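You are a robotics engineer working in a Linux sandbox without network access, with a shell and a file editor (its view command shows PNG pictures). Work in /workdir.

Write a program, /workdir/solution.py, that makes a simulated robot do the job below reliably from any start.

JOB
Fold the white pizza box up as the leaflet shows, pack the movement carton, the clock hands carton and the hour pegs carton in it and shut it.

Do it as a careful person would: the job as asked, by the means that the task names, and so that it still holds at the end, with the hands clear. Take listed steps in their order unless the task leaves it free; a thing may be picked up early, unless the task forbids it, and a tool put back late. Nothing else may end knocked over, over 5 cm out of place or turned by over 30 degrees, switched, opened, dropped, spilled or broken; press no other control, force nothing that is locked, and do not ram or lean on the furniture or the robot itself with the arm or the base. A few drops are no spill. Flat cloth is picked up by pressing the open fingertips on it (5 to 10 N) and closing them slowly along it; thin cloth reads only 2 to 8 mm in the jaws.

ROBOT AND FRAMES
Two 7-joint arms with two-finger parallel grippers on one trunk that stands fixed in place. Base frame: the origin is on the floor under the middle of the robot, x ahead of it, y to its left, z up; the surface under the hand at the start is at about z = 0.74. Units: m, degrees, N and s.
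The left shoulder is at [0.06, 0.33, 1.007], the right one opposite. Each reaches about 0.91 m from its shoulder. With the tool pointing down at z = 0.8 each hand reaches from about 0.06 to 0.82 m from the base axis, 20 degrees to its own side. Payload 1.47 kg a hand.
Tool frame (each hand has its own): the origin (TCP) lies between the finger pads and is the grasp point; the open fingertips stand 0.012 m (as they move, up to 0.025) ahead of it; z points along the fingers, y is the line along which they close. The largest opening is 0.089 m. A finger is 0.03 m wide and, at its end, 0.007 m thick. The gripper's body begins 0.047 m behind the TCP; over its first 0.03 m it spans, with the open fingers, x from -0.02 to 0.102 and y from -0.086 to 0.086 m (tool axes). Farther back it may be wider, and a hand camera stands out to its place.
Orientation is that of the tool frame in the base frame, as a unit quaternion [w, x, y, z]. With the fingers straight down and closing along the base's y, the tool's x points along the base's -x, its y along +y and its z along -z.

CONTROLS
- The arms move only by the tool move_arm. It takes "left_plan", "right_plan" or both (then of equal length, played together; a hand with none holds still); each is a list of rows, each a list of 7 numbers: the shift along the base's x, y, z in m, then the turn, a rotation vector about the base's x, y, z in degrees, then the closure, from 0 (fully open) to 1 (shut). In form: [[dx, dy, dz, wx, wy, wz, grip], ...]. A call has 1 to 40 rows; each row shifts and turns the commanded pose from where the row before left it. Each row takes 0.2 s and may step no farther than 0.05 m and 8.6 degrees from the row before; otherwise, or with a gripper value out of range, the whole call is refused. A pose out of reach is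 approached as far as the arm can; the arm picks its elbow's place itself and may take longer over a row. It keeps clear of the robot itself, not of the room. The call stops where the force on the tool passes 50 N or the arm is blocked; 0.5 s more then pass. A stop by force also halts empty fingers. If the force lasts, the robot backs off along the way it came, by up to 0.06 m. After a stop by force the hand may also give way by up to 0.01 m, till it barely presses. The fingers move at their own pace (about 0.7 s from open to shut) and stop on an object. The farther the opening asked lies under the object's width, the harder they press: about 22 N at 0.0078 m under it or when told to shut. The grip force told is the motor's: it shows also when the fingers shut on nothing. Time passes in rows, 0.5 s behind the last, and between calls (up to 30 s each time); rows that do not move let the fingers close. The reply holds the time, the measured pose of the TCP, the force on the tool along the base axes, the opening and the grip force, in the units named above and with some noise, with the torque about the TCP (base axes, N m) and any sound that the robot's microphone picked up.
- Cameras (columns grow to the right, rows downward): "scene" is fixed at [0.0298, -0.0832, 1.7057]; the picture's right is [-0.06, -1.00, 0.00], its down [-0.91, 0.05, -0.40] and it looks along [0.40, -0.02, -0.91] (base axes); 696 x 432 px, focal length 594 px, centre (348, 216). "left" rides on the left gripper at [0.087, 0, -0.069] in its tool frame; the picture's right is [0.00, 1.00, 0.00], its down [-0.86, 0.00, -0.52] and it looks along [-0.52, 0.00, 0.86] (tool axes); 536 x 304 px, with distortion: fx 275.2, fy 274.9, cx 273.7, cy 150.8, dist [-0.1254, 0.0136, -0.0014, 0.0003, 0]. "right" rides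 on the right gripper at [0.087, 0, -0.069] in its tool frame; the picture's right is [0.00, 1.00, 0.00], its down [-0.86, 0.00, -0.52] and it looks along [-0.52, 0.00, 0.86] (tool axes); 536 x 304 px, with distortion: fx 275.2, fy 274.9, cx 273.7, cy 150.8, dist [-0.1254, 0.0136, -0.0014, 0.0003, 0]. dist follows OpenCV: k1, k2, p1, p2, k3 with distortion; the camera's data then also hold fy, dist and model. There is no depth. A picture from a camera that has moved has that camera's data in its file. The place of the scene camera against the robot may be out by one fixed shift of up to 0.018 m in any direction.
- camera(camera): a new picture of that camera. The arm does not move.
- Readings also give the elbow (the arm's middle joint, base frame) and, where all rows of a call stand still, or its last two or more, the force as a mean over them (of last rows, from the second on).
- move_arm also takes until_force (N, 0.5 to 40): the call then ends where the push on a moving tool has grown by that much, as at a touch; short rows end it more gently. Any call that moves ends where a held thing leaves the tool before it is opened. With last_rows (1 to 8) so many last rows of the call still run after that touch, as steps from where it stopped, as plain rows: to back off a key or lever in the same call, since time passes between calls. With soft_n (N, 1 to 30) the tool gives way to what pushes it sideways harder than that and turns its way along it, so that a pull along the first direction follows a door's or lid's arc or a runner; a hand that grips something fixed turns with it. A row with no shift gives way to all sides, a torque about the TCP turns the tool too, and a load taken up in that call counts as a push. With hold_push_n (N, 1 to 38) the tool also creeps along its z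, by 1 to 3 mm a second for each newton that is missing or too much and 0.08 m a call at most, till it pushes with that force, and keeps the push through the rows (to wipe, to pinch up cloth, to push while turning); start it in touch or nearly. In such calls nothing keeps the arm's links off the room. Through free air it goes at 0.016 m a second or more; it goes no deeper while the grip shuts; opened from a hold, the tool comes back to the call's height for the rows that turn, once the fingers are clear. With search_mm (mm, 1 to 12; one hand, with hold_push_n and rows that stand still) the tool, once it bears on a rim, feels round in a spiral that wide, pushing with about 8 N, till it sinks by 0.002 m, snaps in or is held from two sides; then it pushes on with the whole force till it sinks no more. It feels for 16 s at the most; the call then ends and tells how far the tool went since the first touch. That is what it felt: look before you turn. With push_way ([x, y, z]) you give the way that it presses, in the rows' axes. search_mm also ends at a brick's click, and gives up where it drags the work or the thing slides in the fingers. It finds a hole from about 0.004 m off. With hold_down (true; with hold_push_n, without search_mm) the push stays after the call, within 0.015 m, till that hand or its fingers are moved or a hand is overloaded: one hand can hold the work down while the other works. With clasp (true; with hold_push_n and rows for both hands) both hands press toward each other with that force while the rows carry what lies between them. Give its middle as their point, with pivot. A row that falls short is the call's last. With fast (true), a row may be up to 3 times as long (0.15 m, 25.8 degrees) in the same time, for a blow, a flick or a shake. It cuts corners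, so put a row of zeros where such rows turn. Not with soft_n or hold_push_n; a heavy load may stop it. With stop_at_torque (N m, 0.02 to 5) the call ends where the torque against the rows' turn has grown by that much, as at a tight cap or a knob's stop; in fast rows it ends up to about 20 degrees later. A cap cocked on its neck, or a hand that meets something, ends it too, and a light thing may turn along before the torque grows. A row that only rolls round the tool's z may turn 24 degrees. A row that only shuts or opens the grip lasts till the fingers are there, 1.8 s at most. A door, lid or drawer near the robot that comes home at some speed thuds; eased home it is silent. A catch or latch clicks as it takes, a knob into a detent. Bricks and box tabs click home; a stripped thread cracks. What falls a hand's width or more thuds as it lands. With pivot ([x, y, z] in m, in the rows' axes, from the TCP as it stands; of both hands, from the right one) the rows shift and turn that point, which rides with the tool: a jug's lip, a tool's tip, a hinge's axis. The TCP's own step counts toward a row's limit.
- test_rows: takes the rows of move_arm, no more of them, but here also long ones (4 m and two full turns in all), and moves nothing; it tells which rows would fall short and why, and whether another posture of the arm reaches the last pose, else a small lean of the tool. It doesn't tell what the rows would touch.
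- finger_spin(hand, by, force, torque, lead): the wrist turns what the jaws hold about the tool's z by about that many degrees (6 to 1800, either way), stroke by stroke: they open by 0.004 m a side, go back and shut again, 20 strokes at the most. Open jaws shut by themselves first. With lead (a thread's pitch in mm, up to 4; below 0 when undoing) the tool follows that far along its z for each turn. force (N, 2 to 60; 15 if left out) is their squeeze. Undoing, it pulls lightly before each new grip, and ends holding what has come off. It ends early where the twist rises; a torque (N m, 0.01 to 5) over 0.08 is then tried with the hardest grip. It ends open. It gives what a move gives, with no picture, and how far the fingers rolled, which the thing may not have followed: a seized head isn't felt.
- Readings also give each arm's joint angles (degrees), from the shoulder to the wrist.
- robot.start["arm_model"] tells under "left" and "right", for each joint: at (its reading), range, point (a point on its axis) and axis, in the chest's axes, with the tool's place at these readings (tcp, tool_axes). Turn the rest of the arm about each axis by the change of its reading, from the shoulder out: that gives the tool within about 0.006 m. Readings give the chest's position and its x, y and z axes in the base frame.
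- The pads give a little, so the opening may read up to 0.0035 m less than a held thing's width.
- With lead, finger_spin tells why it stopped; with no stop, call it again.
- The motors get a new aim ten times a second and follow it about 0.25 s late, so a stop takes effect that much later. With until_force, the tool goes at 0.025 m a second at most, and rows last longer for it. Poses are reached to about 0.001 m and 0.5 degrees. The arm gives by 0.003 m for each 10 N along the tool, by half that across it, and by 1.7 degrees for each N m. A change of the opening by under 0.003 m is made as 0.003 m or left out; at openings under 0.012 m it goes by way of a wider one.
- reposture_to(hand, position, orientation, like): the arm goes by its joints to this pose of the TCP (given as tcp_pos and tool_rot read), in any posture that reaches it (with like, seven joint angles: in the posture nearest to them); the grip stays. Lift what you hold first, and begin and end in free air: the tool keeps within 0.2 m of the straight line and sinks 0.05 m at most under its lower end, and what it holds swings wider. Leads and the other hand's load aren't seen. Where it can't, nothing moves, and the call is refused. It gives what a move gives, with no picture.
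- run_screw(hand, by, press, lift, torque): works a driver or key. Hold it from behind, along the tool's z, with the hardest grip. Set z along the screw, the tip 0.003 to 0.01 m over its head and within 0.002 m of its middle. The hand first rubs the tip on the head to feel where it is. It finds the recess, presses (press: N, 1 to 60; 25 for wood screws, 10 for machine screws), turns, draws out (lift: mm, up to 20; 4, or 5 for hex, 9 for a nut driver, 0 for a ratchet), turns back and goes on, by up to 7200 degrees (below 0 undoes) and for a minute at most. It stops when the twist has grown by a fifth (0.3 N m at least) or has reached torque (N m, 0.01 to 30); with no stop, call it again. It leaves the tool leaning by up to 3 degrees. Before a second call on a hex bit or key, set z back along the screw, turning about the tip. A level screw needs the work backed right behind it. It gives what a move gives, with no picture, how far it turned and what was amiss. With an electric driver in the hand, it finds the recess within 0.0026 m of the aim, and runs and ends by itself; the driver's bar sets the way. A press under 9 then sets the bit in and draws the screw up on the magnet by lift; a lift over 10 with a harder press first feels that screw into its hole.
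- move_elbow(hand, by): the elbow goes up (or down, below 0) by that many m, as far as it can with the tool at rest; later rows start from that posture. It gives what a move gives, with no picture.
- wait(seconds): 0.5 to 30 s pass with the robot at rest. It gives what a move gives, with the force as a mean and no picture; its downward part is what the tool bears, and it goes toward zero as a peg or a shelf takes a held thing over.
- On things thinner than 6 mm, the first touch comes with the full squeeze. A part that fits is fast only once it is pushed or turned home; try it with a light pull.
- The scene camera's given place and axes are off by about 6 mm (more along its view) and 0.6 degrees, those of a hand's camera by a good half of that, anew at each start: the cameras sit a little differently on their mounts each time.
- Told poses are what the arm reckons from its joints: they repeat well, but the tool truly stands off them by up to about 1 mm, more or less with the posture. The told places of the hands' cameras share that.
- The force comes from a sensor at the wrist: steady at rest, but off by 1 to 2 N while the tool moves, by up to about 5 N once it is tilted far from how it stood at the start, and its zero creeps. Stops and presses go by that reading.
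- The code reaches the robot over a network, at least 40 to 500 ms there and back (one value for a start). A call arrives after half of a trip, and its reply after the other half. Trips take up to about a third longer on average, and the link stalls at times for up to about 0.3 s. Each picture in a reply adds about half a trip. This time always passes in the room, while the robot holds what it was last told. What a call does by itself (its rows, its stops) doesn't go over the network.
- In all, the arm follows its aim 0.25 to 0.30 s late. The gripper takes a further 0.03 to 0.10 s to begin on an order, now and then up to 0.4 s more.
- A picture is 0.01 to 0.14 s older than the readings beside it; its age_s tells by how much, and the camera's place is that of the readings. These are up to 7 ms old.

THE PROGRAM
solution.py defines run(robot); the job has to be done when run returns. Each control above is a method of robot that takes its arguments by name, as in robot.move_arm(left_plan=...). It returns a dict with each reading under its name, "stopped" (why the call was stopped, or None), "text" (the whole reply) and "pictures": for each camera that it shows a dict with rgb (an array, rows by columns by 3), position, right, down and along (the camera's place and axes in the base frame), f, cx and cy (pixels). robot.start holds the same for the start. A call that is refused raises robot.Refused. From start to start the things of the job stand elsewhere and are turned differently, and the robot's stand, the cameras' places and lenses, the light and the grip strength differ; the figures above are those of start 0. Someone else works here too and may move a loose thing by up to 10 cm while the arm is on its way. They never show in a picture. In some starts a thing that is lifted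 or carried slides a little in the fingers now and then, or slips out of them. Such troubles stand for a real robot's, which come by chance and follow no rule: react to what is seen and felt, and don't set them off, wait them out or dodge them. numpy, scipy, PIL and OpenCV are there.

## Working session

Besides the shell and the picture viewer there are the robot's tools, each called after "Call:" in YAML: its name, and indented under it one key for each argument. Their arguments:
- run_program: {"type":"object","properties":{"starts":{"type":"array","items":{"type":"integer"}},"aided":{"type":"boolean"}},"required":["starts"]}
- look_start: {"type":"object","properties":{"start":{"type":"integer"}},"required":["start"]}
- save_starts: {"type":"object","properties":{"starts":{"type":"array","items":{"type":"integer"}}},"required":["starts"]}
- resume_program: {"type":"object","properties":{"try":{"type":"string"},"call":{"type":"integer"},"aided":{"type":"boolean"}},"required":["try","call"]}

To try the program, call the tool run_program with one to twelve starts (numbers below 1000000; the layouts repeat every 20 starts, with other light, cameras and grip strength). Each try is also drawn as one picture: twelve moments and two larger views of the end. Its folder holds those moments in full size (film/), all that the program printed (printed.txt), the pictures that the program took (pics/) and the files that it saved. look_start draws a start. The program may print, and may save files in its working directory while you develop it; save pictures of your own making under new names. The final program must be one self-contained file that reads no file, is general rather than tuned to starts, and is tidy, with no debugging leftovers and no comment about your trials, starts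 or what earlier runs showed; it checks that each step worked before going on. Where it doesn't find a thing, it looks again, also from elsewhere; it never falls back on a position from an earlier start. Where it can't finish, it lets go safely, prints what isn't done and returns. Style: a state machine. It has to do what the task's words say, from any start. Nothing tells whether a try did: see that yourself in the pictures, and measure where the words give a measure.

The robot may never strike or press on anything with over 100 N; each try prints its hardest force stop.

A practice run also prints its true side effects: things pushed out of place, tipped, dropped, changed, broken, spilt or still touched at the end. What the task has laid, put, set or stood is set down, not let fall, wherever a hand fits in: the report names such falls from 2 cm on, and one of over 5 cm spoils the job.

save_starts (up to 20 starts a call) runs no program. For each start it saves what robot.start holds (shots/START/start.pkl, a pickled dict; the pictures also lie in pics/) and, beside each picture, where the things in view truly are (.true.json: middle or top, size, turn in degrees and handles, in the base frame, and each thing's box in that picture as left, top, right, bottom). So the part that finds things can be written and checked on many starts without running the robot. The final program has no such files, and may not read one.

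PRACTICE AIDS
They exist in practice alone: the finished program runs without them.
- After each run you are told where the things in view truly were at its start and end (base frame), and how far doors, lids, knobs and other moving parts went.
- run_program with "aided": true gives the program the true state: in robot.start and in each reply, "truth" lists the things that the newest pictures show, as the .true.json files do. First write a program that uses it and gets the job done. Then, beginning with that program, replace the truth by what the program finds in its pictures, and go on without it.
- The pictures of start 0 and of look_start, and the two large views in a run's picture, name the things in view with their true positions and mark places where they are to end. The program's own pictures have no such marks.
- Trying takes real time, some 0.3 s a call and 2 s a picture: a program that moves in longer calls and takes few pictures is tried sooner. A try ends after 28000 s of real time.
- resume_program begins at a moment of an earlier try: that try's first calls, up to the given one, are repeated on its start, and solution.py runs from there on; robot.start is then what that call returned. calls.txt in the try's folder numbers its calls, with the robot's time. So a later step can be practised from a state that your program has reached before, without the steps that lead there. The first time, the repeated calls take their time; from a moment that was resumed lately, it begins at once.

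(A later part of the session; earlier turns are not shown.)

Call:
run_program:
  starts: [22,29,34,1,3,4,8,10]
  aided: true

```text
start 22: the program ran to its end; ended at 1008 s after 491 calls; force stops 0; side effects: none; picture: runs/084_start22/film.png
truly, at the start (base frame, m): white pizza box middle [0.492, -0.262, 0.741], turned -178.0 degrees; movement carton middle [0.473, 0.001, 0.763], turned 9.0 degrees; white pizza box inside top [0.492, -0.263, 0.743], turned -178.0 degrees; clock hands carton middle [0.459, 0.085, 0.76], turned 9.0 degrees; hour pegs carton middle [0.447, 0.159, 0.761], turned 9.0 degrees; order goods board middle [0.46, 0.08, 0.746], turned 9.0 degrees; white pizza box back wall middle [0.496, -0.378, 0.741], turned to -0.0 degrees (shut 90.0, open 0.0); white pizza box left back ear middle [0.617, -0.373, 0.741], turned to 0.0 degrees (shut 90.0, open 0.0); box folding leaflet middle [0.781, -0.286, 0.873], turned -89.0 degrees; white pizza box left side middle [0.613, -0.258, 0.741], turned to 0.0 degrees (shut 90.0, open 0.0); white pizza box lid middle [0.5, -0.489, 0.741], turned to 0.0 degrees (shut 90.0, open 0.0); white pizza box left lid wing middle [0.611, -0.488, 0.741], turned to 0.0 degrees (shut 90.0, open 0.0); white pizza box right back ear middle [0.375, -0.381, 0.741], turned to 0.0 degrees (shut 90.0, open 0.0); green cloth middle [0.582, 0.329, 0.757], its own corners [[0.541, 0.444, 0.741], [0.57, 0.353, 0.74], [0.698, 0.233, 0.741], [0.517, 0.293, 0.741]], 25% lying open; white pizza box right lid wing middle [0.389, -0.496, 0.741], turned to 0.0 degrees (shut 90.0, open 0.0); white pizza box right side middle [0.371, -0.266, 0.741], turned to 0.0 degrees (shut 90.0, open 0.0)
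truly, at the end (base frame, m): white pizza box middle [0.401, -0.216, 0.741], turned 180.0 degrees; white pizza box back wall middle [0.4, -0.308, 0.766], turned to 87.4 degrees (shut 90.0, open 0.0); white pizza box left back ear middle [0.469, -0.305, 0.766], turned to 89.4 degrees (shut 90.0, open 0.0); white pizza box lid middle [0.4, -0.223, 0.791], turned to 92.3 degrees (shut 90.0, open 0.0); white pizza box right lid wing middle [0.31, -0.219, 0.772], turned to 93.7 degrees (shut 90.0, open 0.0); white pizza box right side middle [0.304, -0.215, 0.766], turned to 89.9 degrees (shut 90.0, open 0.0); green cloth middle [0.582, 0.329, 0.757], its own corners [[0.541, 0.444, 0.741], [0.57, 0.353, 0.74], [0.698, 0.233, 0.741], [0.517, 0.293, 0.741]], 25% lying open; white pizza box left lid wing middle [0.49, -0.22, 0.772], turned to 97.0 degrees (shut 90.0, open 0.0); white pizza box left side middle [0.497, -0.216, 0.766], turned to 89.3 degrees (shut 90.0, open 0.0); white pizza box wall top middle [0.401, -0.127, 0.791], turned to 90.5 degrees (shut 90.0, open 0.0); white pizza box lid flap middle [0.401, -0.135, 0.771], turned to 87.3 degrees (shut 90.0, open 0.0); white pizza box inner wall middle [0.401, -0.131, 0.766], turned to 88.7 degrees (shut 90.0, open 0.0); white pizza box front wall middle [0.401, -0.124, 0.766], turned to 89.4 degrees (shut 90.0, open 0.0)
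truly, parts that move: white pizza box back wall turns from 90 (shut) to 0 (open) degrees: -0 at the start, -0.4 to 90.5 on the way, 87.4 at the end; white pizza box left back ear turns from 90 (shut) to 0 (open) degrees: 0 at the start, -27.9 to 153.3 on the way, 89.4 at the end; white pizza box left side turns from 90 (shut) to 0 (open) degrees: 0 at the start, 0 to 146.3 on the way, 89.3 at the end; white pizza box lid turns from 90 (shut) to 0 (open) degrees: 0 at the start, -0.5 to 92.3 on the way, 92.3 at the end; white pizza box left lid wing turns from 90 (shut) to 0 (open) degrees: 0 at the start, 0 to 167.2 on the way, 97 at the end; white pizza box right back ear turns from 90 (shut) to 0 (open) degrees: 0 at the start, -28.3 to 149.4 on the way, 89.4 at the end; white pizza box right lid wing turns from 90 (shut) to 0 (open) degrees: 0 at the start, 0 to 161.7 on the way, 93.7 at the end; white pizza box right side turns from 90 (shut) to 0 (open) degrees: 0 at the start, 0 to 146.7 on the way, 89.9 at the end
The box is folded, packed and shut.

start 29: the program ran to its end; ended at 1064 s after 529 calls; force stops 0; side effects: none; picture: runs/084_start29/film.png
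truly, at the start (base frame, m): white pizza box middle [0.546, -0.247, 0.741], turned 152.0 degrees; movement carton middle [0.65, 0.045, 0.763], turned 78.0 degrees; white pizza box inside top [0.545, -0.249, 0.743], turned 152.0 degrees; clock hands carton middle [0.567, 0.063, 0.76], turned 78.0 degrees; hour pegs carton middle [0.494, 0.078, 0.761], turned 78.0 degrees; white pizza box right side middle [0.439, -0.19, 0.741], turned to 0.0 degrees (shut 90.0, open 0.0); white pizza box right back ear middle [0.384, -0.292, 0.741], turned to 0.0 degrees (shut 90.0, open 0.0); white pizza box right front ear middle [0.495, -0.087, 0.741], turned to -0.0 degrees (shut 90.0, open 0.0); white pizza box back wall middle [0.491, -0.35, 0.741], turned to -0.0 degrees (shut 90.0, open 0.0); order goods board middle [0.572, 0.062, 0.746], turned 78.0 degrees; white pizza box front wall middle [0.601, -0.145, 0.741], turned to -0.0 degrees (shut 90.0, open 0.0); white pizza box wall top middle [0.614, -0.121, 0.741], turned to -0.0 degrees (shut 90.0, open 0.0); white pizza box inner wall middle [0.627, -0.096, 0.741], turned to 0.0 degrees (shut 90.0, open 0.0); white pizza box right lid wing middle [0.339, -0.398, 0.741], turned to 0.0 degrees (shut 90.0, open 0.0); white pizza box left side middle [0.652, -0.305, 0.741], turned to 0.0 degrees (shut 90.0, open 0.0); white pizza box lid middle [0.438, -0.447, 0.741], turned to -0.0 degrees (shut 90.0, open 0.0)
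truly, at the end (base frame, m): white pizza box middle [0.475, -0.17, 0.741], turned -172.0 degrees; white pizza box back wall middle [0.487, -0.262, 0.766], turned to 87.4 degrees (shut 90.0, open 0.0); white pizza box right lid wing middle [0.385, -0.186, 0.772], turned to 93.6 degrees (shut 90.0, open 0.0); white pizza box right side middle [0.379, -0.183, 0.766], turned to 89.9 degrees (shut 90.0, open 0.0); white pizza box left back ear middle [0.555, -0.248, 0.766], turned to 89.4 degrees (shut 90.0, open 0.0); white pizza box lid middle [0.476, -0.177, 0.791], turned to 92.3 degrees (shut 90.0, open 0.0); green cloth middle [0.632, 0.33, 0.757], its own corners [[0.591, 0.444, 0.741], [0.62, 0.353, 0.74], [0.748, 0.233, 0.741], [0.567, 0.293, 0.741]], 25% lying open
truly, parts that move: white pizza box right side turns from 90 (shut) to 0 (open) degrees: 0 at the start, 0 to 147.4 on the way, 89.9 at the end; white pizza box right back ear turns from 90 (shut) to 0 (open) degrees: 0 at the start, -28.8 to 150.2 on the way, 89.4 at the end; white pizza box right front ear turns from 90 (shut) to 0 (open) degrees: -0 at the start, -28.9 to 151 on the way, 89.6 at the end; white pizza box back wall turns from 90 (shut) to 0 (open) degrees: -0 at the start, -0.2 to 90.5 on the way, 87.4 at the end; white pizza box front wall turns from 90 (shut) to 0 (open) degrees: -0 at the start, -0 to 90.6 on the way, 89.4 at the end; white pizza box wall top turns from 90 (shut) to 0 (open) degrees: -0 at the start, -0 to 97 on the way, 93.7 at the end; white pizza box inner wall turns from 90 (shut) to 0 (open) degrees: 0 at the start, 0 to 110.3 on the way, 85.5 at the end; white pizza box right lid wing turns from 90 (shut) to 0 (open) degrees: 0 at the start, 0 to 162.1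 on the way, 93.6 at the end
fold and lock the front wall: the box is not where it was
The box is folded, packed and shut.

start 34: the program ran to its end; ended at 1115 s after 548 calls; force stops 0; side effects: none; picture: runs/084_start34/film.png
truly, at the start (base frame, m): white pizza box middle [0.498, -0.304, 0.741], turned -176.0 degrees; movement carton middle [0.382, 0.107, 0.763], turned -104.0 degrees; white pizza box inside top [0.498, -0.306, 0.743], turned -176.0 degrees; clock hands carton middle [0.465, 0.087, 0.76], turned -104.0 degrees; hour pegs carton middle [0.538, 0.069, 0.761], turned -104.0 degrees; white pizza box right side middle [0.377, -0.312, 0.741], turned to 0.0 degrees (shut 90.0, open 0.0); white pizza box right front ear middle [0.369, -0.195, 0.741], turned to -0.0 degrees (shut 90.0, open 0.0); order goods board middle [0.46, 0.088, 0.746], turned -104.0 degrees; white pizza box front wall middle [0.49, -0.188, 0.741], turned to -0.0 degrees (shut 90.0, open 0.0); white pizza box wall top middle [0.488, -0.16, 0.741], turned to -0.0 degrees (shut 90.0, open 0.0); white pizza box inner wall middle [0.486, -0.133, 0.741], turned to 0.0 degrees (shut 90.0, open 0.0); white pizza box right back ear middle [0.386, -0.428, 0.741], turned to 0.0 degrees (shut 90.0, open 0.0); white pizza box back wall middle [0.507, -0.42, 0.741], turned to -0.0 degrees (shut 90.0, open 0.0); white pizza box left side middle [0.619, -0.295, 0.741], turned to 0.0 degrees (shut 90.0, open 0.0); white pizza box left front ear middle [0.611, -0.178, 0.741], turned to -0.0 degrees (shut 90.0, open 0.0); white pizza box left back ear middle [0.627, -0.411, 0.741], turned to 0.0 degrees (shut 90.0, open 0.0)
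truly, at the end (base frame, m): white pizza box middle [0.427, -0.198, 0.741], turned -172.0 degrees; white pizza box inside top [0.428, -0.2, 0.743], turned -172.0 degrees; white pizza box back wall middle [0.44, -0.29, 0.766], turned to 87.5 degrees (shut 90.0, open 0.0); white pizza box right lid wing middle [0.339, -0.215, 0.77], turned to 96.4 degrees (shut 90.0, open 0.0); white pizza box left back ear middle [0.508, -0.276, 0.766], turned to 89.4 degrees (shut 90.0, open 0.0); white pizza box right side middle [0.332, -0.211, 0.766], turned to 90.1 degrees (shut 90.0, open 0.0); white pizza box lid middle [0.428, -0.205, 0.789], turned to 93.2 degrees (shut 90.0, open 0.0); green cloth middle [0.582, 0.329, 0.757], its own corners [[0.541, 0.444, 0.741], [0.57, 0.353, 0.74], [0.698, 0.233, 0.741], [0.517, 0.293, 0.741]], 25% lying open; white pizza box left lid wing middle [0.517, -0.19, 0.77], turned to 95.9 degrees (shut 90.0, open 0.0); white pizza box left side middle [0.523, -0.185, 0.766], turned to 89.7 degrees (shut 90.0, open 0.0); white pizza box wall top middle [0.415, -0.11, 0.79], turned to 93.7 degrees (shut 90.0, open 0.0); white pizza box lid flap middle [0.416, -0.119, 0.768], turned to 86.4 degrees (shut 90.0, open 0.0)
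truly, parts that move: white pizza box right side turns from 90 (shut) to 0 (open) degrees: 0 at the start, 0 to 147.7 on the way, 90.1 at the end; white pizza box right front ear turns from 90 (shut) to 0 (open) degrees: -0 at the start, -32.8 to 147.2 on the way, 89.6 at the end; white pizza box front wall turns from 90 (shut) to 0 (open) degrees: -0 at the start, -0 to 90.7 on the way, 89.4 at the end; white pizza box wall top turns from 90 (shut) to 0 (open) degrees: -0 at the start, -0 to 97.1 on the way, 93.7 at the end; white pizza box inner wall turns from 90 (shut) to 0 (open) degrees: 0 at the start, 0 to 109.9 on the way, 85.4 at the end; white pizza box right back ear turns from 90 (shut) to 0 (open) degrees: 0 at the start, -32.7 to 153.4 on the way, 89.4 at the end; white pizza box back wall turns from 90 (shut) to 0 (open) degrees: -0 at the start, -0.2 to 90.5 on the way, 87.5 at the end; white pizza box left side turns from 90 (shut) to 0 (open) degrees: 0 at the start, 0 to 149.7 on the way, 89.7 at the end
turn in the far front ear: the box is not where it was
The box is folded, packed and shut.

start 1: the program ran to its end; ended at 1113 s after 532 calls; force stops 0; side effects: none; picture: runs/084_start1/film.png
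truly, at the start (base frame, m): white pizza box middle [0.459, -0.158, 0.741], turned 178.0 degrees; movement carton middle [0.408, 0.162, 0.763], turned -103.0 degrees; white pizza box inside top [0.459, -0.159, 0.743], turned 178.0 degrees; clock hands carton middle [0.491, 0.143, 0.76], turned -103.0 degrees; hour pegs carton middle [0.564, 0.125, 0.761], turned -103.0 degrees; green cloth middle [0.532, 0.429, 0.757], its own corners [[0.491, 0.544, 0.741], [0.52, 0.453, 0.74], [0.648, 0.333, 0.741], [0.467, 0.393, 0.741]], 25% lying open; white pizza box right side middle [0.338, -0.154, 0.741], turned to 0.0 degrees (shut 90.0, open 0.0); white pizza box right front ear middle [0.342, -0.037, 0.741], turned to -0.0 degrees (shut 90.0, open 0.0); order goods board middle [0.486, 0.144, 0.746], turned -103.0 degrees; white pizza box front wall middle [0.462, -0.041, 0.741], turned to -0.0 degrees (shut 90.0, open 0.0); white pizza box wall top middle [0.463, -0.013, 0.741], turned to -0.0 degrees (shut 90.0, open 0.0); white pizza box inner wall middle [0.464, 0.014, 0.741], turned to 0.0 degrees (shut 90.0, open 0.0); white pizza box right back ear middle [0.335, -0.27, 0.741], turned to 0.0 degrees (shut 90.0, open 0.0); white pizza box back wall middle [0.456, -0.274, 0.741], turned to -0.0 degrees (shut 90.0, open 0.0); white pizza box left side middle [0.58, -0.161, 0.741], turned to 0.0 degrees (shut 90.0, open 0.0); white pizza box left front ear middle [0.583, -0.043, 0.741], turned to -0.0 degrees (shut 90.0, open 0.0)
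truly, at the end (base frame, m): white pizza box middle [0.492, -0.159, 0.741], turned 164.0 degrees; green cloth middle [0.532, 0.429, 0.757], its own corners [[0.491, 0.544, 0.741], [0.52, 0.453, 0.74], [0.648, 0.333, 0.741], [0.467, 0.393, 0.741]], 25% lying open; white pizza box back wall middle [0.466, -0.248, 0.766], turned to 87.4 degrees (shut 90.0, open 0.0); white pizza box left back ear middle [0.534, -0.263, 0.766], turned to 89.4 degrees (shut 90.0, open 0.0); white pizza box lid middle [0.49, -0.165, 0.791], turned to 92.4 degrees (shut 90.0, open 0.0); white pizza box right lid wing middle [0.405, -0.137, 0.772], turned to 96.2 degrees (shut 90.0, open 0.0); white pizza box right side middle [0.399, -0.131, 0.766], turned to 89.5 degrees (shut 90.0, open 0.0)
truly, parts that move: white pizza box right side turns from 90 (shut) to 0 (open) degrees: 0 at the start, 0 to 150.9 on the way, 89.5 at the end; white pizza box right front ear turns from 90 (shut) to 0 (open) degrees: -0 at the start, -45.9 to 150.2 on the way, 89.6 at the end; white pizza box front wall turns from 90 (shut) to 0 (open) degrees: -0 at the start, -0 to 90.9 on the way, 89.4 at the end; white pizza box wall top turns from 90 (shut) to 0 (open) degrees: -0 at the start, -0 to 97.2 on the way, 89.8 at the end; white pizza box inner wall turns from 90 (shut) to 0 (open) degrees: 0 at the start, 0 to 111 on the way, 89.3 at the end; white pizza box right back ear turns from 90 (shut) to 0 (open) degrees: 0 at the start, -45.8 to 151.2 on the way, 89.4 at the end; white pizza box back wall turns from 90 (shut) to 0 (open) degrees: -0 at the start, -0.1 to 90.5 on the way, 87.4 at the end; white pizza box left side turns from 90 (shut) to 0 (open) degrees: 0 at the start, 0 to 146.4 on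 the way, 89.2 at the end
pack the second carton: the clock hands carton has moved
The box is folded, packed and shut.

start 3: the program ran to its end; ended at 1216 s after 573 calls; force stops 2, the hardest at 61 N; side effects: none; picture: runs/084_start3/film.png
truly, at the start (base frame, m): white pizza box middle [0.421, -0.148, 0.741], turned 178.0 degrees; movement carton middle [0.546, 0.197, 0.763], turned 92.0 degrees; white pizza box inside top [0.421, -0.15, 0.743], turned 178.0 degrees; clock hands carton middle [0.461, 0.194, 0.76], turned 92.0 degrees; hour pegs carton middle [0.386, 0.191, 0.761], turned 92.0 degrees; order goods board middle [0.466, 0.194, 0.746], turned 92.0 degrees; white pizza box inner wall middle [0.427, 0.024, 0.741], turned to 0.0 degrees (shut 90.0, open 0.0); white pizza box front wall middle [0.425, -0.032, 0.741], turned to -0.0 degrees (shut 90.0, open 0.0); white pizza box right side middle [0.3, -0.144, 0.741], turned to 0.0 degrees (shut 90.0, open 0.0); white pizza box right front ear middle [0.304, -0.026, 0.741], turned to -0.0 degrees (shut 90.0, open 0.0); white pizza box wall top middle [0.426, -0.004, 0.741], turned to -0.0 degrees (shut 90.0, open 0.0); white pizza box back wall middle [0.417, -0.264, 0.741], turned to -0.0 degrees (shut 90.0, open 0.0); white pizza box left side middle [0.542, -0.152, 0.741], turned to 0.0 degrees (shut 90.0, open 0.0); white pizza box right back ear middle [0.296, -0.259, 0.741], turned to 0.0 degrees (shut 90.0, open 0.0); white pizza box left front ear middle [0.546, -0.035, 0.741], turned to -0.0 degrees (shut 90.0, open 0.0); box folding leaflet middle [0.683, -0.167, 0.873], turned -87.0 degrees
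truly, at the end (base frame, m): white pizza box middle [0.35, -0.23, 0.741], turned 180.0 degrees; green cloth middle [0.482, 0.479, 0.757], its own corners [[0.441, 0.594, 0.741], [0.47, 0.502, 0.74], [0.598, 0.383, 0.741], [0.418, 0.442, 0.741]], 25% lying open; white pizza box back wall middle [0.35, -0.322, 0.766], turned to 87.5 degrees (shut 90.0, open 0.0); white pizza box left back ear middle [0.419, -0.318, 0.766], turned to 89.4 degrees (shut 90.0, open 0.0); white pizza box lid middle [0.35, -0.237, 0.79], turned to 92.7 degrees (shut 90.0, open 0.0); white pizza box right lid wing middle [0.26, -0.233, 0.771], turned to 95.4 degrees (shut 90.0, open 0.0); white pizza box right side middle [0.254, -0.229, 0.766], turned to 89.8 degrees (shut 90.0, open 0.0); white pizza box left lid wing middle [0.44, -0.234, 0.771], turned to 97.2 degrees (shut 90.0, open 0.0); white pizza box left side middle [0.447, -0.23, 0.766], turned to 89.3 degrees (shut 90.0, open 0.0); white pizza box wall top middle [0.351, -0.141, 0.791], turned to 90.4 degrees (shut 90.0, open 0.0); order goods board middle [0.466, 0.194, 0.746], turned 92.0 degrees; white pizza box lid flap middle [0.351, -0.149, 0.77], turned to 87.0 degrees (shut 90.0, open 0.0); white pizza box inner wall middle [0.351, -0.145, 0.766], turned to 88.8 degrees (shut 90.0, open 0.0); white pizza box front wall middle [0.351, -0.138, 0.766], turned to 89.4 degrees (shut 90.0, open 0.0)
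truly, parts that move: white pizza box inner wall turns from 90 (shut) to 0 (open) degrees: 0 at the start, 0 to 110.2 on the way, 88.8 at the end; white pizza box front wall turns from 90 (shut) to 0 (open) degrees: -0 at the start, -0 to 90.7 on the way, 89.4 at the end; white pizza box right side turns from 90 (shut) to 0 (open) degrees: 0 at the start, 0 to 148.9 on the way, 89.8 at the end; white pizza box right front ear turns from 90 (shut) to 0 (open) degrees: -0 at the start, -37.9 to 148 on the way, 89.6 at the end; white pizza box wall top turns from 90 (shut) to 0 (open) degrees: -0 at the start, -0 to 96.8 on the way, 90.4 at the end; white pizza box back wall turns from 90 (shut) to 0 (open) degrees: -0 at the start, -0.2 to 90.5 on the way, 87.5 at the end; white pizza box left side turns from 90 (shut) to 0 (open) degrees: 0 at the start, 0 to 147.3 on the way, 89.3 at the end; white pizza box right back ear turns from 90 (shut) to 0 (open) degrees: 0 at the start, -37.9 to 154.5 on the way, 89.4 at the end
turn in the far front ear: stopped in row 3 (right hand): the force on the tool passed its limit at 61 N (the readings are from after the stop); the commanded pose is now the measured one
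turn in the far front ear: stopped in row 3 (right hand): the force on the tool passed its limit at 58 N (the readings are from after the stop); the commanded pose is now the measured one
crease the back wall: the box is not where it was
The box is folded, packed and shut.

start 4: the program ran to its end; ended at 1184 s after 539 calls; force stops 0; side effects: none; picture: runs/084_start4/film.png
truly, at the start (base frame, m): white pizza box middle [0.416, -0.17, 0.741], turned 173.0 degrees; movement carton middle [0.553, 0.101, 0.763], turned 83.0 degrees; white pizza box inside top [0.416, -0.171, 0.743], turned 173.0 degrees; clock hands carton middle [0.469, 0.112, 0.76], turned 83.0 degrees; hour pegs carton middle [0.394, 0.121, 0.761], turned 83.0 degrees; white pizza box back wall middle [0.401, -0.285, 0.741], turned to -0.0 degrees (shut 90.0, open 0.0); white pizza box left back ear middle [0.521, -0.3, 0.741], turned to 0.0 degrees (shut 90.0, open 0.0); box folding leaflet middle [0.696, -0.288, 0.873], turned -87.0 degrees; white pizza box left side middle [0.536, -0.185, 0.741], turned to 0.0 degrees (shut 90.0, open 0.0); white pizza box lid middle [0.387, -0.395, 0.741], turned to 0.0 degrees (shut 90.0, open 0.0); white pizza box left lid wing middle [0.497, -0.412, 0.741], turned to 0.0 degrees (shut 90.0, open 0.0); order goods board middle [0.474, 0.111, 0.746], turned 83.0 degrees; white pizza box right back ear middle [0.281, -0.269, 0.741], turned to 0.0 degrees (shut 90.0, open 0.0); white pizza box inner wall middle [0.438, 0.001, 0.741], turned to 0.0 degrees (shut 90.0, open 0.0); white pizza box wall top middle [0.434, -0.027, 0.741], turned to -0.0 degrees (shut 90.0, open 0.0); white pizza box right side middle [0.296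, -0.154, 0.741], turned to 0.0 degrees (shut 90.0, open 0.0)
truly, at the end (base frame, m): white pizza box middle [0.349, -0.255, 0.741], turned 180.0 degrees; white pizza box back wall middle [0.348, -0.348, 0.766], turned to 87.5 degrees (shut 90.0, open 0.0); white pizza box left back ear middle [0.418, -0.344, 0.766], turned to 89.4 degrees (shut 90.0, open 0.0); white pizza box lid middle [0.349, -0.262, 0.79], turned to 92.9 degrees (shut 90.0, open 0.0); white pizza box right side middle [0.252, -0.255, 0.766], turned to 89.9 degrees (shut 90.0, open 0.0); white pizza box left lid wing middle [0.438, -0.26, 0.771], turned to 97.1 degrees (shut 90.0, open 0.0); white pizza box left side middle [0.446, -0.256, 0.766], turned to 89.3 degrees (shut 90.0, open 0.0); white pizza box wall top middle [0.349, -0.167, 0.791], turned to 90.4 degrees (shut 90.0, open 0.0); white pizza box lid flap middle [0.349, -0.175, 0.769], turned to 86.8 degrees (shut 90.0, open 0.0); white pizza box inner wall middle [0.349, -0.171, 0.766], turned to 88.7 degrees (shut 90.0, open 0.0); white pizza box front wall middle [0.349, -0.164, 0.766], turned to 89.4 degrees (shut 90.0, open 0.0); box folding leaflet middle [0.696, -0.288, 0.873], turned -87.0 degrees
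truly, parts that move: white pizza box back wall turns from 90 (shut) to 0 (open) degrees: -0 at the start, -0.4 to 90.5 on the way, 87.5 at the end; white pizza box left back ear turns from 90 (shut) to 0 (open) degrees: 0 at the start, -27.9 to 154.3 on the way, 89.4 at the end; white pizza box left side turns from 90 (shut) to 0 (open) degrees: 0 at the start, 0 to 146.4 on the way, 89.3 at the end; white pizza box lid turns from 90 (shut) to 0 (open) degrees: 0 at the start, -1 to 92.9 on the way, 92.9 at the end; white pizza box left lid wing turns from 90 (shut) to 0 (open) degrees: 0 at the start, 0 to 167.4 on the way, 97.1 at the end; white pizza box right back ear turns from 90 (shut) to 0 (open) degrees: 0 at the start, -33.7 to 152.5 on the way, 89.4 at the end; white pizza box inner wall turns from 90 (shut) to 0 (open) degrees: 0 at the start, 0 to 110 on the way, 88.7 at the end; white pizza box wall top turns from 90 (shut) to 0 (open) degrees: -0 at the start, -0 to 97 on the way, 90.4 at the end
crease the back wall: the box is not where it was
The box is folded, packed and shut.

start 8: the program ran to its end; ended at 868 s after 459 calls; force stops 0; side effects: none; picture: runs/084_start8/film.png
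truly, at the start (base frame, m): white pizza box middle [0.497, -0.107, 0.741], turned 175.0 degrees; movement carton middle [0.471, 0.252, 0.763], turned -89.0 degrees; white pizza box inside top [0.497, -0.109, 0.743], turned 175.0 degrees; clock hands carton middle [0.556, 0.253, 0.76], turned -89.0 degrees; hour pegs carton middle [0.631, 0.254, 0.761], turned -89.0 degrees; order goods board middle [0.551, 0.253, 0.746], turned -89.0 degrees; white pizza box inner wall middle [0.512, 0.064, 0.741], turned to 0.0 degrees (shut 90.0, open 0.0); white pizza box right side middle [0.377, -0.097, 0.741], turned to 0.0 degrees (shut 90.0, open 0.0); white pizza box front wall middle [0.507, 0.009, 0.741], turned to -0.0 degrees (shut 90.0, open 0.0); white pizza box wall top middle [0.51, 0.036, 0.741], turned to -0.0 degrees (shut 90.0, open 0.0); white pizza box back wall middle [0.487, -0.223, 0.741], turned to -0.0 degrees (shut 90.0, open 0.0); white pizza box left side middle [0.618, -0.118, 0.741], turned to 0.0 degrees (shut 90.0, open 0.0); white pizza box right front ear middle [0.387, 0.02, 0.741], turned to -0.0 degrees (shut 90.0, open 0.0); green cloth middle [0.582, 0.479, 0.757], its own corners [[0.541, 0.594, 0.741], [0.57, 0.503, 0.74], [0.698, 0.383, 0.741], [0.517, 0.443, 0.741]], 25% lying open; white pizza box right back ear middle [0.367, -0.212, 0.741], turned to 0.0 degrees (shut 90.0, open 0.0); white pizza box left front ear middle [0.628, -0.001, 0.741], turned to -0.0 degrees (shut 90.0, open 0.0)
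truly, at the end (base frame, m): white pizza box middle [0.485, -0.102, 0.741], turned -173.0 degrees; order goods board middle [0.551, 0.253, 0.746], turned -89.0 degrees; white pizza box back wall middle [0.496, -0.194, 0.766], turned to 87.4 degrees (shut 90.0, open 0.0); white pizza box right lid wing middle [0.396, -0.118, 0.771], turned to 95.9 degrees (shut 90.0, open 0.0); white pizza box right side middle [0.389, -0.115, 0.766], turned to 89.9 degrees (shut 90.0, open 0.0)
truly, parts that move: white pizza box inner wall turns from 90 (shut) to 0 (open) degrees: 0 at the start, 0 to 109.6 on the way, 85.4 at the end; white pizza box right side turns from 90 (shut) to 0 (open) degrees: 0 at the start, 0 to 151.6 on the way, 89.9 at the end; white pizza box front wall turns from 90 (shut) to 0 (open) degrees: -0 at the start, -0 to 90.6 on the way, 89.4 at the end; white pizza box wall top turns from 90 (shut) to 0 (open) degrees: -0 at the start, -0 to 97 on the way, 93.7 at the end; white pizza box back wall turns from 90 (shut) to 0 (open) degrees: -0 at the start, -0.1 to 90.5 on the way, 87.4 at the end; white pizza box left side turns from 90 (shut) to 0 (open) degrees: 0 at the start, 0 to 147.3 on the way, 90.3 at the end; white pizza box right front ear turns from 90 (shut) to 0 (open) degrees: -0 at the start, -48 to 148.1 on the way, 89.6 at the end; white pizza box right back ear turns from 90 (shut) to 0 (open) degrees: 0 at the start, -47.9 to 152.4 on the way, 89.4 at the end
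The box is folded, packed and shut.

start 10: the program ran to its end; ended at 1106 s after 537 calls; force stops 0; side effects: none; picture: runs/084_start10/film.png
truly, at the start (base frame, m): white pizza box middle [0.416, -0.118, 0.741], turned 169.0 degrees; movement carton middle [0.329, 0.129, 0.763], turned -77.0 degrees; white pizza box inside top [0.416, -0.119, 0.743], turned 169.0 degrees; clock hands carton middle [0.412, 0.148, 0.76], turned -77.0 degrees; hour pegs carton middle [0.485, 0.166, 0.761], turned -77.0 degrees; white pizza box back wall middle [0.395, -0.232, 0.741], turned to -0.0 degrees (shut 90.0, open 0.0); white pizza box left side middle [0.535, -0.14, 0.741], turned to 0.0 degrees (shut 90.0, open 0.0); white pizza box left back ear middle [0.514, -0.254, 0.741], turned to 0.0 degrees (shut 90.0, open 0.0); white pizza box front wall middle [0.438, -0.003, 0.741], turned to -0.0 degrees (shut 90.0, open 0.0); white pizza box right side middle [0.297, -0.095, 0.741], turned to 0.0 degrees (shut 90.0, open 0.0); white pizza box left front ear middle [0.557, -0.025, 0.741], turned to -0.0 degrees (shut 90.0, open 0.0); white pizza box wall top middle [0.443, 0.024, 0.741], turned to -0.0 degrees (shut 90.0, open 0.0); white pizza box right back ear middle [0.276, -0.209, 0.741], turned to 0.0 degrees (shut 90.0, open 0.0); box folding leaflet middle [0.686, -0.278, 0.873], turned -92.0 degrees; white pizza box inner wall middle [0.448, 0.051, 0.741], turned to -0.0 degrees (shut 90.0, open 0.0); white pizza box lid middle [0.374, -0.341, 0.741], turned to 0.0 degrees (shut 90.0, open 0.0)
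truly, at the end (base frame, m): white pizza box back wall middle [0.348, -0.348, 0.766], turned to 87.5 degrees (shut 90.0, open 0.0); white pizza box left back ear middle [0.417, -0.344, 0.766], turned to 89.4 degrees (shut 90.0, open 0.0); green cloth middle [0.482, 0.429, 0.757], its own corners [[0.441, 0.544, 0.741], [0.47, 0.453, 0.74], [0.598, 0.333, 0.741], [0.417, 0.393, 0.741]], 25% lying open; white pizza box lid middle [0.348, -0.262, 0.789], turned to 93.2 degrees (shut 90.0, open 0.0); white pizza box right lid wing middle [0.258, -0.258, 0.77], turned to 94.2 degrees (shut 90.0, open 0.0); white pizza box right side middle [0.252, -0.254, 0.766], turned to 89.9 degrees (shut 90.0, open 0.0); white pizza box left lid wing middle [0.439, -0.26, 0.77], turned to 95.4 degrees (shut 90.0, open 0.0); white pizza box left side middle [0.445, -0.256, 0.766], turned to 89.6 degrees (shut 90.0, open 0.0); white pizza box wall top middle [0.349, -0.167, 0.79], turned to 92.7 degrees (shut 90.0, open 0.0); white pizza box lid flap middle [0.349, -0.175, 0.768], turned to 86.5 degrees (shut 90.0, open 0.0); white pizza box inner wall middle [0.349, -0.17, 0.766], turned to 86.4 degrees (shut 90.0, open 0.0); white pizza box front wall middle [0.349, -0.163, 0.766], turned to 89.4 degrees (shut 90.0, open 0.0); order goods board middle [0.407, 0.147, 0.746], turned -77.0 degrees; box folding leaflet middle [0.686, -0.278, 0.873], turned -92.0 degrees
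truly, parts that move: white pizza box back wall turns from 90 (shut) to 0 (open) degrees: -0 at the start, -0.3 to 90.5 on the way, 87.5 at the end; white pizza box left side turns from 90 (shut) to 0 (open) degrees: 0 at the start, 0 to 147.6 on the way, 89.6 at the end; white pizza box left back ear turns from 90 (shut) to 0 (open) degrees: 0 at the start, -31.3 to 153.5 on the way, 89.4 at the end; white pizza box front wall turns from 90 (shut) to 0 (open) degrees: -0 at the start, -0.2 to 90.7 on the way, 89.4 at the end; white pizza box right side turns from 90 (shut) to 0 (open) degrees: 0 at the start, 0 to 151.5 on the way, 89.9 at the end; white pizza box left front ear turns from 90 (shut) to 0 (open) degrees: -0 at the start, -31.3 to 150.5 on the way, 89.6 at the end; white pizza box wall top turns from 90 (shut) to 0 (open) degrees: -0 at the start, -0 to 96.7 on the way, 92.7 at the end; white pizza box right back ear turns from 90 (shut) to 0 (open) degrees: 0 at the start, -47.7 to 154.4 on the way, 89.4 at the end
pack the third carton: stopped in row 8 (right hand): the held thing left the tool; the commanded pose is now the measured one
The box is folded, packed and shut.
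```

```bash
cd /workdir; awk '/^STATE 3 /,/^STATE 5 /' runs/084_start3/log.txt | sed 's/\[ */[/g; s/  */ /g; s/ \]/]/g' | cut -c1-220
```

```text
STATE 3 turn in the near front ear try 1 call 108 t 215 07:13:37
 PLAN margin 24 box [379.5 -141.1 -0.2] work left cam0 lean0@-180 [-65. 63. 23.] hold right cam-30 lean12@-120 [40. -50. 4.] 0.0s
 LOOK 112 seen 0.67 moved [-0.2 -1. -0.1] err -0.0 1.4 0.02 ffe -35/-13 fbe -35/-13 nfe -35/-18 nbe -35/-18
 [113] 229 come_down_on r[33.4 -61.6 64.8] F[0.2 0. 0.1] w0
 [114] 232 lower_to r[38.3 -52. 18.3] F[0.2 -0.3 -0.1] w0
 [115] 233 touch_down r[40. -51.4 3.8] F[0.3 -0.2 0.6] w0 STOP touch
 [116] 235 hold r[40. -51. 2.9] F[0.7 -1.9 17.6] w0
 LOOK 117 seen 0.62 moved [0.4 -0.1 -0.1] err -0.1 1.3 -0.00 ffe -35/-13 fbe -35/-13 nfe -35/-18 nbe -35/-18
 [118] 237 turn_ear_in l[-146.5 91.7 61.9] F[0.3 -0.2 0.7] w0
 [119] 240 lower_to l[-135.5 91.8 8.6] F[-0.2 -0.1 0.1] w0
 [120] 247 turn_ear_in l[-64.3 62.3 23.8] F[0.1 0.5 0.4] w0
 [121] 251 turn_ear_in l[-64. 62.5 23.9] F[0.3 0. 0.5] w0 r[39.6 -50.8 2.9] F[0.6 -1.8 17.7] w0
 [122] 253 turn_ear_in l[-67.6 113.2 74.6] F[-0.2 -0.3 0.1] w0
 [123] 254 fold_ear l[-82.3 125.6 124.5] F[0.1 0.3 0.1] w0
 LOOK 124 seen 0.88 lead 14 moved [0.2 0.1 -0.] err 0.1 1.4 0.02 ffe -35/-13 fbe -35/-13 ns 82/82 nfe 86/84 nbe -35/-18
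 [125] 258 lift_off r[25.7 -73.5 125.1] F[0.3 -0.2 -0.3] w0
 DONE 125
STATE 4 turn in the far front ear try 1 call 125 t 258 07:14:44
 PLAN margin 24 box [379.8 -142. -0.4] work left cam-90 lean0@-180 [68. 61. 23.] hold right cam-90 lean12@180 [-40. -50. 4.] 0.0s
 [127] 263 raise_elbow right elbow off 55 right hand out of reach, approached as far as the arm can=row 1
 [129] 267 raise_elbow left elbow off 33 left hand out of reach, approached as far as the arm can=row 1
 LOOK 131 seen 0.64 moved [-0.5 0.2 0.1] err -0.2 1.7 -0.06 ffe -35/-13 fbe -35/-13 nbe -35/-18
 [132] 271 come_down_on r[-53.5 -50.3 65.4] F[0. -0.1 -0.3] w0
 [133] 274 lower_to r[-41.9 -50.2 17.9] F[0.1 -0.2 -0.2] w0
 [134] 276 touch_down r[-41.3 -49.7 3.8] F[-0.4 -0.4 1.3] w0 STOP touch
 [135] 277 hold r[-41.1 -49.5 3.3] F[-1.6 -1.2 4.9] w0 STOP stopped in row 3 (right hand): the force on the tool passed its limit at 61 N (the readings are from after the stop); the commanded pose is now the measured one
PRINT turn in the far front ear: stopped in row 3 (right hand): the force on the tool passed its limit at 61 N (the readings are from after the stop); the commanded pose is now the measured one
 [136] 279 lift_off r[-66.3 -49.9 125.7] F[0. -0.4 -0.2] w0
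FAILED turn in the far front ear
STATE 4 turn in the far front ear try 2 call 136 t 279 07:15:13
 PLAN margin 24 box [379.3 -141.8 -0.3] work left cam-90 lean0@-180 [68. 61. 23.] hold right cam-90 lean12@180 [-40. -50. 4.] 0.0s
 LOOK 138 seen 0.67 moved [0.1 0.1 -0.2] err -1.0 1.8 -0.30 ffe -35/-13 fbe -35/-13 nbe -35/-18
 [139] 284 come_down_on r[-53.2 -50.9 65.5] F[0.1 0. -0.2] w0
 [140] 286 lower_to r[-42.1 -49.4 17.3] F[0. -0.3 0.] w0
 [141] 288 touch_down r[-40.8 -50.5 3.7] F[-0.4 -0.2 1.2] w0 STOP touch
 [142] 289 hold r[-40.1 -50.2 3.2] F[-2.2 -1.3 4.8] w0 STOP stopped in row 3 (right hand): the force on the tool passed its limit at 58 N (the readings are from after the stop); the commanded pose is now the measured one
PRINT turn in the far front ear: stopped in row 3 (right hand): the force on the tool passed its limit at 58 N (the readings are from after the stop); the commanded pose is now the measured one
 [143] 291 lift_off r[-66.1 -49.8 125.9] F[-0.1 -0.2 -0.1] w0
FAILED turn in the far front ear
STATE 4 turn in the far front ear try 3 call 143 t 291 07:15:30
 PLAN margin 24 box [379.4 -141.7 -0.6] work left cam-90 lean0@-180 [68. 61. 23.] hold right cam-90 lean12@180 [-40. -50. 4.] 0.0s
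 LOOK 145 seen 0.65 moved [1.9 0.7 -0.1] err -1.3 1.4 -0.21 ffe -35/-13 fbe -35/-13 nbe -35/-18
 [146] 296 come_down_on r[-53.3 -50.3 64.7] F[0.1 -0.3 -0.3] w0
 [147] 299 lower_to r[-41.6 -50.6 17.3] F[0.1 -0.4 -0.4] w0
 [148] 301 touch_down r[-41.3 -50.1 3.4] F[-0.5 -0.7 2.5] w0 STOP touch
 [149] 302 hold r[-41.1 -50. 3.2] F[-1.1 -1.9 4.4] w0
 LOOK 150 seen 0.71 moved [0.3 0.8 -0.1] err -2.8 1.3 -0.17 ffe -35/-13 fbe -35/-13 nbe -35/-18
 [151] 305 turn_ear_in l[148.7 87.6 62.7] F[0.2 0. 0.4] w0
 [152] 308 lower_to l[135.5 89.1 6.8] F[-0.2 0.1 0.2] w0
 [153] 315 turn_ear_in l[75.1 56.3 23.2] F[-0.3 0.6 -0.1] w0
 [154] 319 turn_ear_in l[75.1 56.5 23.3] F[-0.6 0.7 0.2] w0 r[-40.2 -50.2 3.] F[-2.6 -3.3 18.4] w0
 [155] 322 turn_ear_in l[69.3 117. 74.8] F[-0.1 -0.3 -0.3] w0
 [156] 325 fold_ear l[82.3 125.4 125.6] F[-0.6 0.2 0.1] w0
 LOOK 157 seen 0.83 lead 2 moved [0.7 0.6 -0.2] err -3.0 1.0 -0.45 fs 83/78 ffe 90/90 fbe -35/-13 nbe -35/-18
 LOOK 159 seen 0.83 lead 65 moved [1.1 0.5 0.4] err -2.2 1.3 -0.15 fs 75/78 ffe 93/90 fbe -35/-13 nbe -35/-18
 [160] 336 lift_off r[-69.3 -52.6 126.1] F[0.2 -0.3 -0.7] w0
 DONE 160
STATE 5 turn in the near back ear try 1 call 160 t 336 07:16:51
```

```bash
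cd /workdir; for r in 29 34 3 4; do echo == $r; grep -B8 -A14 'LOOK.*FAILED' runs/084_start$r/log.txt | sed 's/\[ */[/g; s/  */ /g; s/ \]/]/g' | cut -c1-200; done
```

```text
== 29
 [236] 494 roll_strip l[-0.6 92.8 15.5] F[-0.1 -0.3 -0.2] w36
 [237] 495 roll_strip l[-0.6 87.9 96.2] F[-0.1 -0.4 -0.1] w36
 [238] 497 check l[0.4 128.8 150.1] F[-0.1 -0.3 0.] w36
 LOOK 239 seen 0.84 lead 27 moved [0.2 0.5 0.2] err -1.8 -0.3 0.10 fw 50/52 wt 37/56 iw 2/54 fs 78/86
 [240] 502 lift_off r[-3.2 -136.8 123.9] F[-0. 0.3 0.] w0
FAILED fold and lock the front wall
STATE 7 fold and lock the front wall try 2 call 240 t 502 07:20:53
 PLAN margin 18 box [448.8 -240. -7.9] work left cam0 lean12@-90 [0. 91. 18.] hold right cam-0 lean35@-90 [0. -55. 7.] 0.0s
 LOOK 243 FAILED
PRINT fold and lock the front wall: the box is not where it was
FAILED fold and lock the front wall
STATE 7 fold and lock the front wall try 3 call 243 t 505 07:21:01
 LOOK 255 seen 0.88 lead 132 moved [-0.1 0.1 0.1] err -1.8 -0.1 0.04 fw 53/52 wt 48/56 iw 59/54
 LOOK 255 seen 0.88 lead 132 moved [-0.1 0.1 0.1] err -1.8 -0.1 0.04 fw 53/52 wt 48/56 iw 59/54
 PLAN margin 18 box [448.7 -239.9 -7.8] work left cam0 lean12@-90 [0. 91. 18.] hold right cam-0 lean35@-90 [0. -55. 7.] 0.0s
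 LOOK 259 seen 0.72 moved [0.3 0.2 -0.2] err -1.4 0.1 -0.09 wt 50/56 iw 60/54
 [260] 557 come_down_on r[-0.1 -95.9 64.1] F[-0.5 0.3 0.2] w0
 [261] 560 lower_to r[0.1 -61.7 19.] F[-0.1 -0. 0.6] w0
 [262] 561 touch_down r[0. -57.9 5.5] F[1. 0.2 1.4] w0 STOP touch
 [263] 563 hold r[-0.2 -58.3 3.9] F[-0.9 -1.3 30.] w0
 LOOK 264 seen 0.65 moved [0.3 -0. -0.] err -1.7 0.0 0.07 wt 50/56 iw 60/54
 [265] 566 curl_strip l[0.1 175.1 64.8] F[0.3 -0.6 -0.2] w0
 [266] 568 curl_strip l[-0.1 82.3 74.3] F[0. -0.2 -0.1] w0
== 34
 LOOK 131 seen 0.75 moved [0.2 0.1 -0.1] err 1.2 3.1 0.12 ffe -35/-20 fbe -35/-20
 PLAN margin 19 box [419.2 -259.9 15.9] work left cam0 lean0@-180 [65. 63. 23.] hold right cam-120 lean12@150 [0. -50. 4.] 0.0s
 [134] 295 raise_elbow right elbow off 42 right hand out of reach, approached as far as the arm can=row 1
 LOOK 136 seen 0.57 moved [-1.3 -1.5 -0.1] err -0.1 1.6 0.03 ffe -35/-20 fbe -35/-20
 [137] 299 come_down_on r[-10.8 -43.1 65.5] F[0.1 0.4 0.8] w0
 [138] 301 lower_to r[-2.8 -48.7 17.5] F[0.5 0.6 0.3] w0
 [139] 303 touch_down r[-0.5 -50.2 3.4] F[0.1 0.8 2.7] w0 STOP touch
 [140] 305 hold r[-0.6 -49.9 2.7] F[-2.5 -0.5 21.] w0
 LOOK 141 FAILED
PRINT turn in the far front ear: the box is not where it was
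 [142] 308 lift_off r[-23.9 -37. 128.7] F[-0.1 0.4 0.5] w0
FAILED turn in the far front ear
STATE 4 turn in the far front ear try 2 call 142 t 308 07:15:50
 [145] 324 raise_elbow right elbow off 23 right hand out of reach, approached as far as the arm can=row 1
 LOOK 155 seen 0.82 moved [0.6 -0.1 0.2] err -0.1 1.6 0.10 ffe -30/-20 fbe -35/-20
 LOOK 155 seen 0.82 moved [0.6 -0.1 0.2] err -0.1 1.6 0.10 ffe -30/-20 fbe -35/-20
 PLAN margin 19 box [418.5 -261.5 16.] work left cam0 lean0@-180 [65. 63. 23.] hold right cam-120 lean12@150 [0. -50. 4.] 0.0s
 [157] 347 raise_elbow right elbow off 48 right hand out of reach, approached as far as the arm can=row 1
 LOOK 160 seen 0.60 moved [-0.7 -0.2 -0.1] err -0.7 1.3 -0.04 ffe -29/-20 fbe -35/-20
 [161] 356 come_down_on r[-11.1 -43. 64.1] F[-0.1 -0.2 0.3] w0
 [162] 359 lower_to r[-2.2 -50. 18.6] F[-0.2 0.6 1.] w0
 [163] 361 touch_down r[-0.9 -49.1 3.5] F[-0.6 1.5 2.6] w0 STOP touch
 [164] 362 hold r[-0.8 -49.1 2.5] F[-2.7 -0.3 19.] w0
== 3
 [485] 1006 hook_lid r[0.1 -317.1 106.8] F[0.7 -0.7 -0.8] w60
 [486] 1010 lower_to r[-0.1 -317.3 36.6] F[0.7 -0.7 -0.8] w60
 [487] 1011 hook_lid r[0.2 -298.4 36.9] F[0.6 -0.8 -1.] w60
 [488] 1017 hook_lid r[-0.1 -15.1 230.1] F[-0.4 -0.9 1.1] w60
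 [489] 1021 hook_lid l[-19.5 16.4 7.8] F[-0.9 0.4 18.5] w0
 [490] 1023 hook_lid r[-0.6 -236.2 158.9] F[-0.3 -1.6 0.1] w60
 [491] 1024 hook_lid r[-0. -233.9 218.2] F[0.4 -0.7 -0.9] w60
 [492] 1026 hook_lid r[-0.3 -365.2 218.6] F[0.3 -0.8 -0.9] w60
 LOOK 493 FAILED
PRINT crease the back wall: the box is not where it was
 [494] 1031 lift_off l[-21.9 67.9 125.3] F[-0.3 0.6 -0.1] w0
FAILED crease the back wall
STATE 14 crease the back wall try 4 call 494 t 1031 07:35:02
 [501] 1048 raise_elbow right elbow off 53 right hand out of reach, approached as far as the arm can=row 1
 LOOK 507 seen 0.92 lead 35 moved [1.1 0.3 0.2] err 0.5 1.5 0.39 wt 74/90 iw 103/89 bw 28/37 lid 8/-0 flap 61/60
 LOOK 507 seen 0.92 lead 35 moved [1.1 0.3 0.2] err 0.5 1.5 0.39 wt 74/90 iw 103/89 bw 28/37 lid 8/-0 flap 61/60
 PLAN margin 19 box [336.9 -259.3 8.1] work right cam0 lean5@-90 [0. -14. 230.] hold left cam58 lean24@90 [-20. 15. 10.] 0.0s
 [509] 1078 raise_elbow right elbow off 55 right hand out of reach, approached as far as the arm can=row 1
 [511] 1088 raise_elbow left elbow off 69 left hand out of reach, approached as far as the arm can=row 1
 LOOK 513 seen 0.82 moved [-0.3 0.8 -0.1] err 0.5 -0.1 -0.04 wt 74/90 iw 103/89 bw 30/37 lid 9/-0
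 [514] 1089 come_down_on l[-20.5 39.2 64.7] F[-0. -0.2 0.7] w0
 [515] 1092 lower_to l[-19.2 19.2 17.8] F[-0.2 0. 0.5] w0
 [516] 1094 touch_down l[-19.5 16. 9.1] F[-0.5 0.2 0.8] w0 STOP touch
== 4
 [451] 960 hook_lid r[0.2 -319.8 105.3] F[-0.2 0.1 0.3] w60
 [452] 963 lower_to r[-0.2 -318.6 34.3] F[-0.4 0.3 0.4] w60
 [453] 965 hook_lid r[0.2 -302.3 35.4] F[-0.8 -0.5 -0.4] w60
 [454] 970 hook_lid r[-0.3 -15.1 234.1] F[0.2 -0.4 0.9] w60
 [455] 974 hook_lid l[-19.7 17.6 7.8] F[-0.3 1.7 19.] w0
 [456] 976 hook_lid r[-0.7 -238. 158.9] F[-1.1 -0.9 0.8] w60
 [457] 977 hook_lid r[0.6 -236.8 219.1] F[-0.2 0. -0.2] w60
 [458] 978 hook_lid r[0.4 -367.6 218.7] F[-0.4 -0.2 -0.4] w60
 LOOK 459 FAILED
PRINT crease the back wall: the box is not where it was
 [460] 984 lift_off l[-19.9 69.3 125.5] F[0.1 0.3 0.9] w0
FAILED crease the back wall
STATE 14 crease the back wall try 2 call 460 t 984 07:33:41
 [462] 993 raise_elbow left elbow off 59 left hand out of reach, approached as far as the arm can=row 1
 [467] 1002 raise_elbow left elbow off 82 left hand out of reach, approached as far as the arm can=row 1
 [472] 1008 raise_elbow left elbow off 23 left hand out of reach, approached as far as the arm can=row 1
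 LOOK 475 seen 0.78 lead 46 moved [0.4 -0.1 0.] err 0.9 1.2 0.07 bw 27/34 lid 9/-0 flap 53/54
 LOOK 475 seen 0.78 lead 46 moved [0.4 -0.1 0.] err 0.9 1.2 0.07 bw 27/34 lid 9/-0 flap 53/54
 PLAN margin 20 box [338.3 -260.6 7.8] work right cam0 lean5@-90 [0. -15. 234.] hold left cam58 lean24@90 [-20. 15. 10.] 0.0s
 LOOK 479 seen 0.60 moved [-0. 0.6 -0.1] err 0.8 2.4 -0.14 bw 26/34 lid 8/-1
 [480] 1058 come_down_on l[-18.5 39.3 66.] F[0.6 0.8 1.1] w0
 [481] 1060 lower_to l[-20.7 18.6 16.7] F[0. 0.3 1.] w0
 [482] 1062 touch_down l[-19.9 16.1 8.7] F[0.1 -0.2 2.2] w0 STOP touch
```

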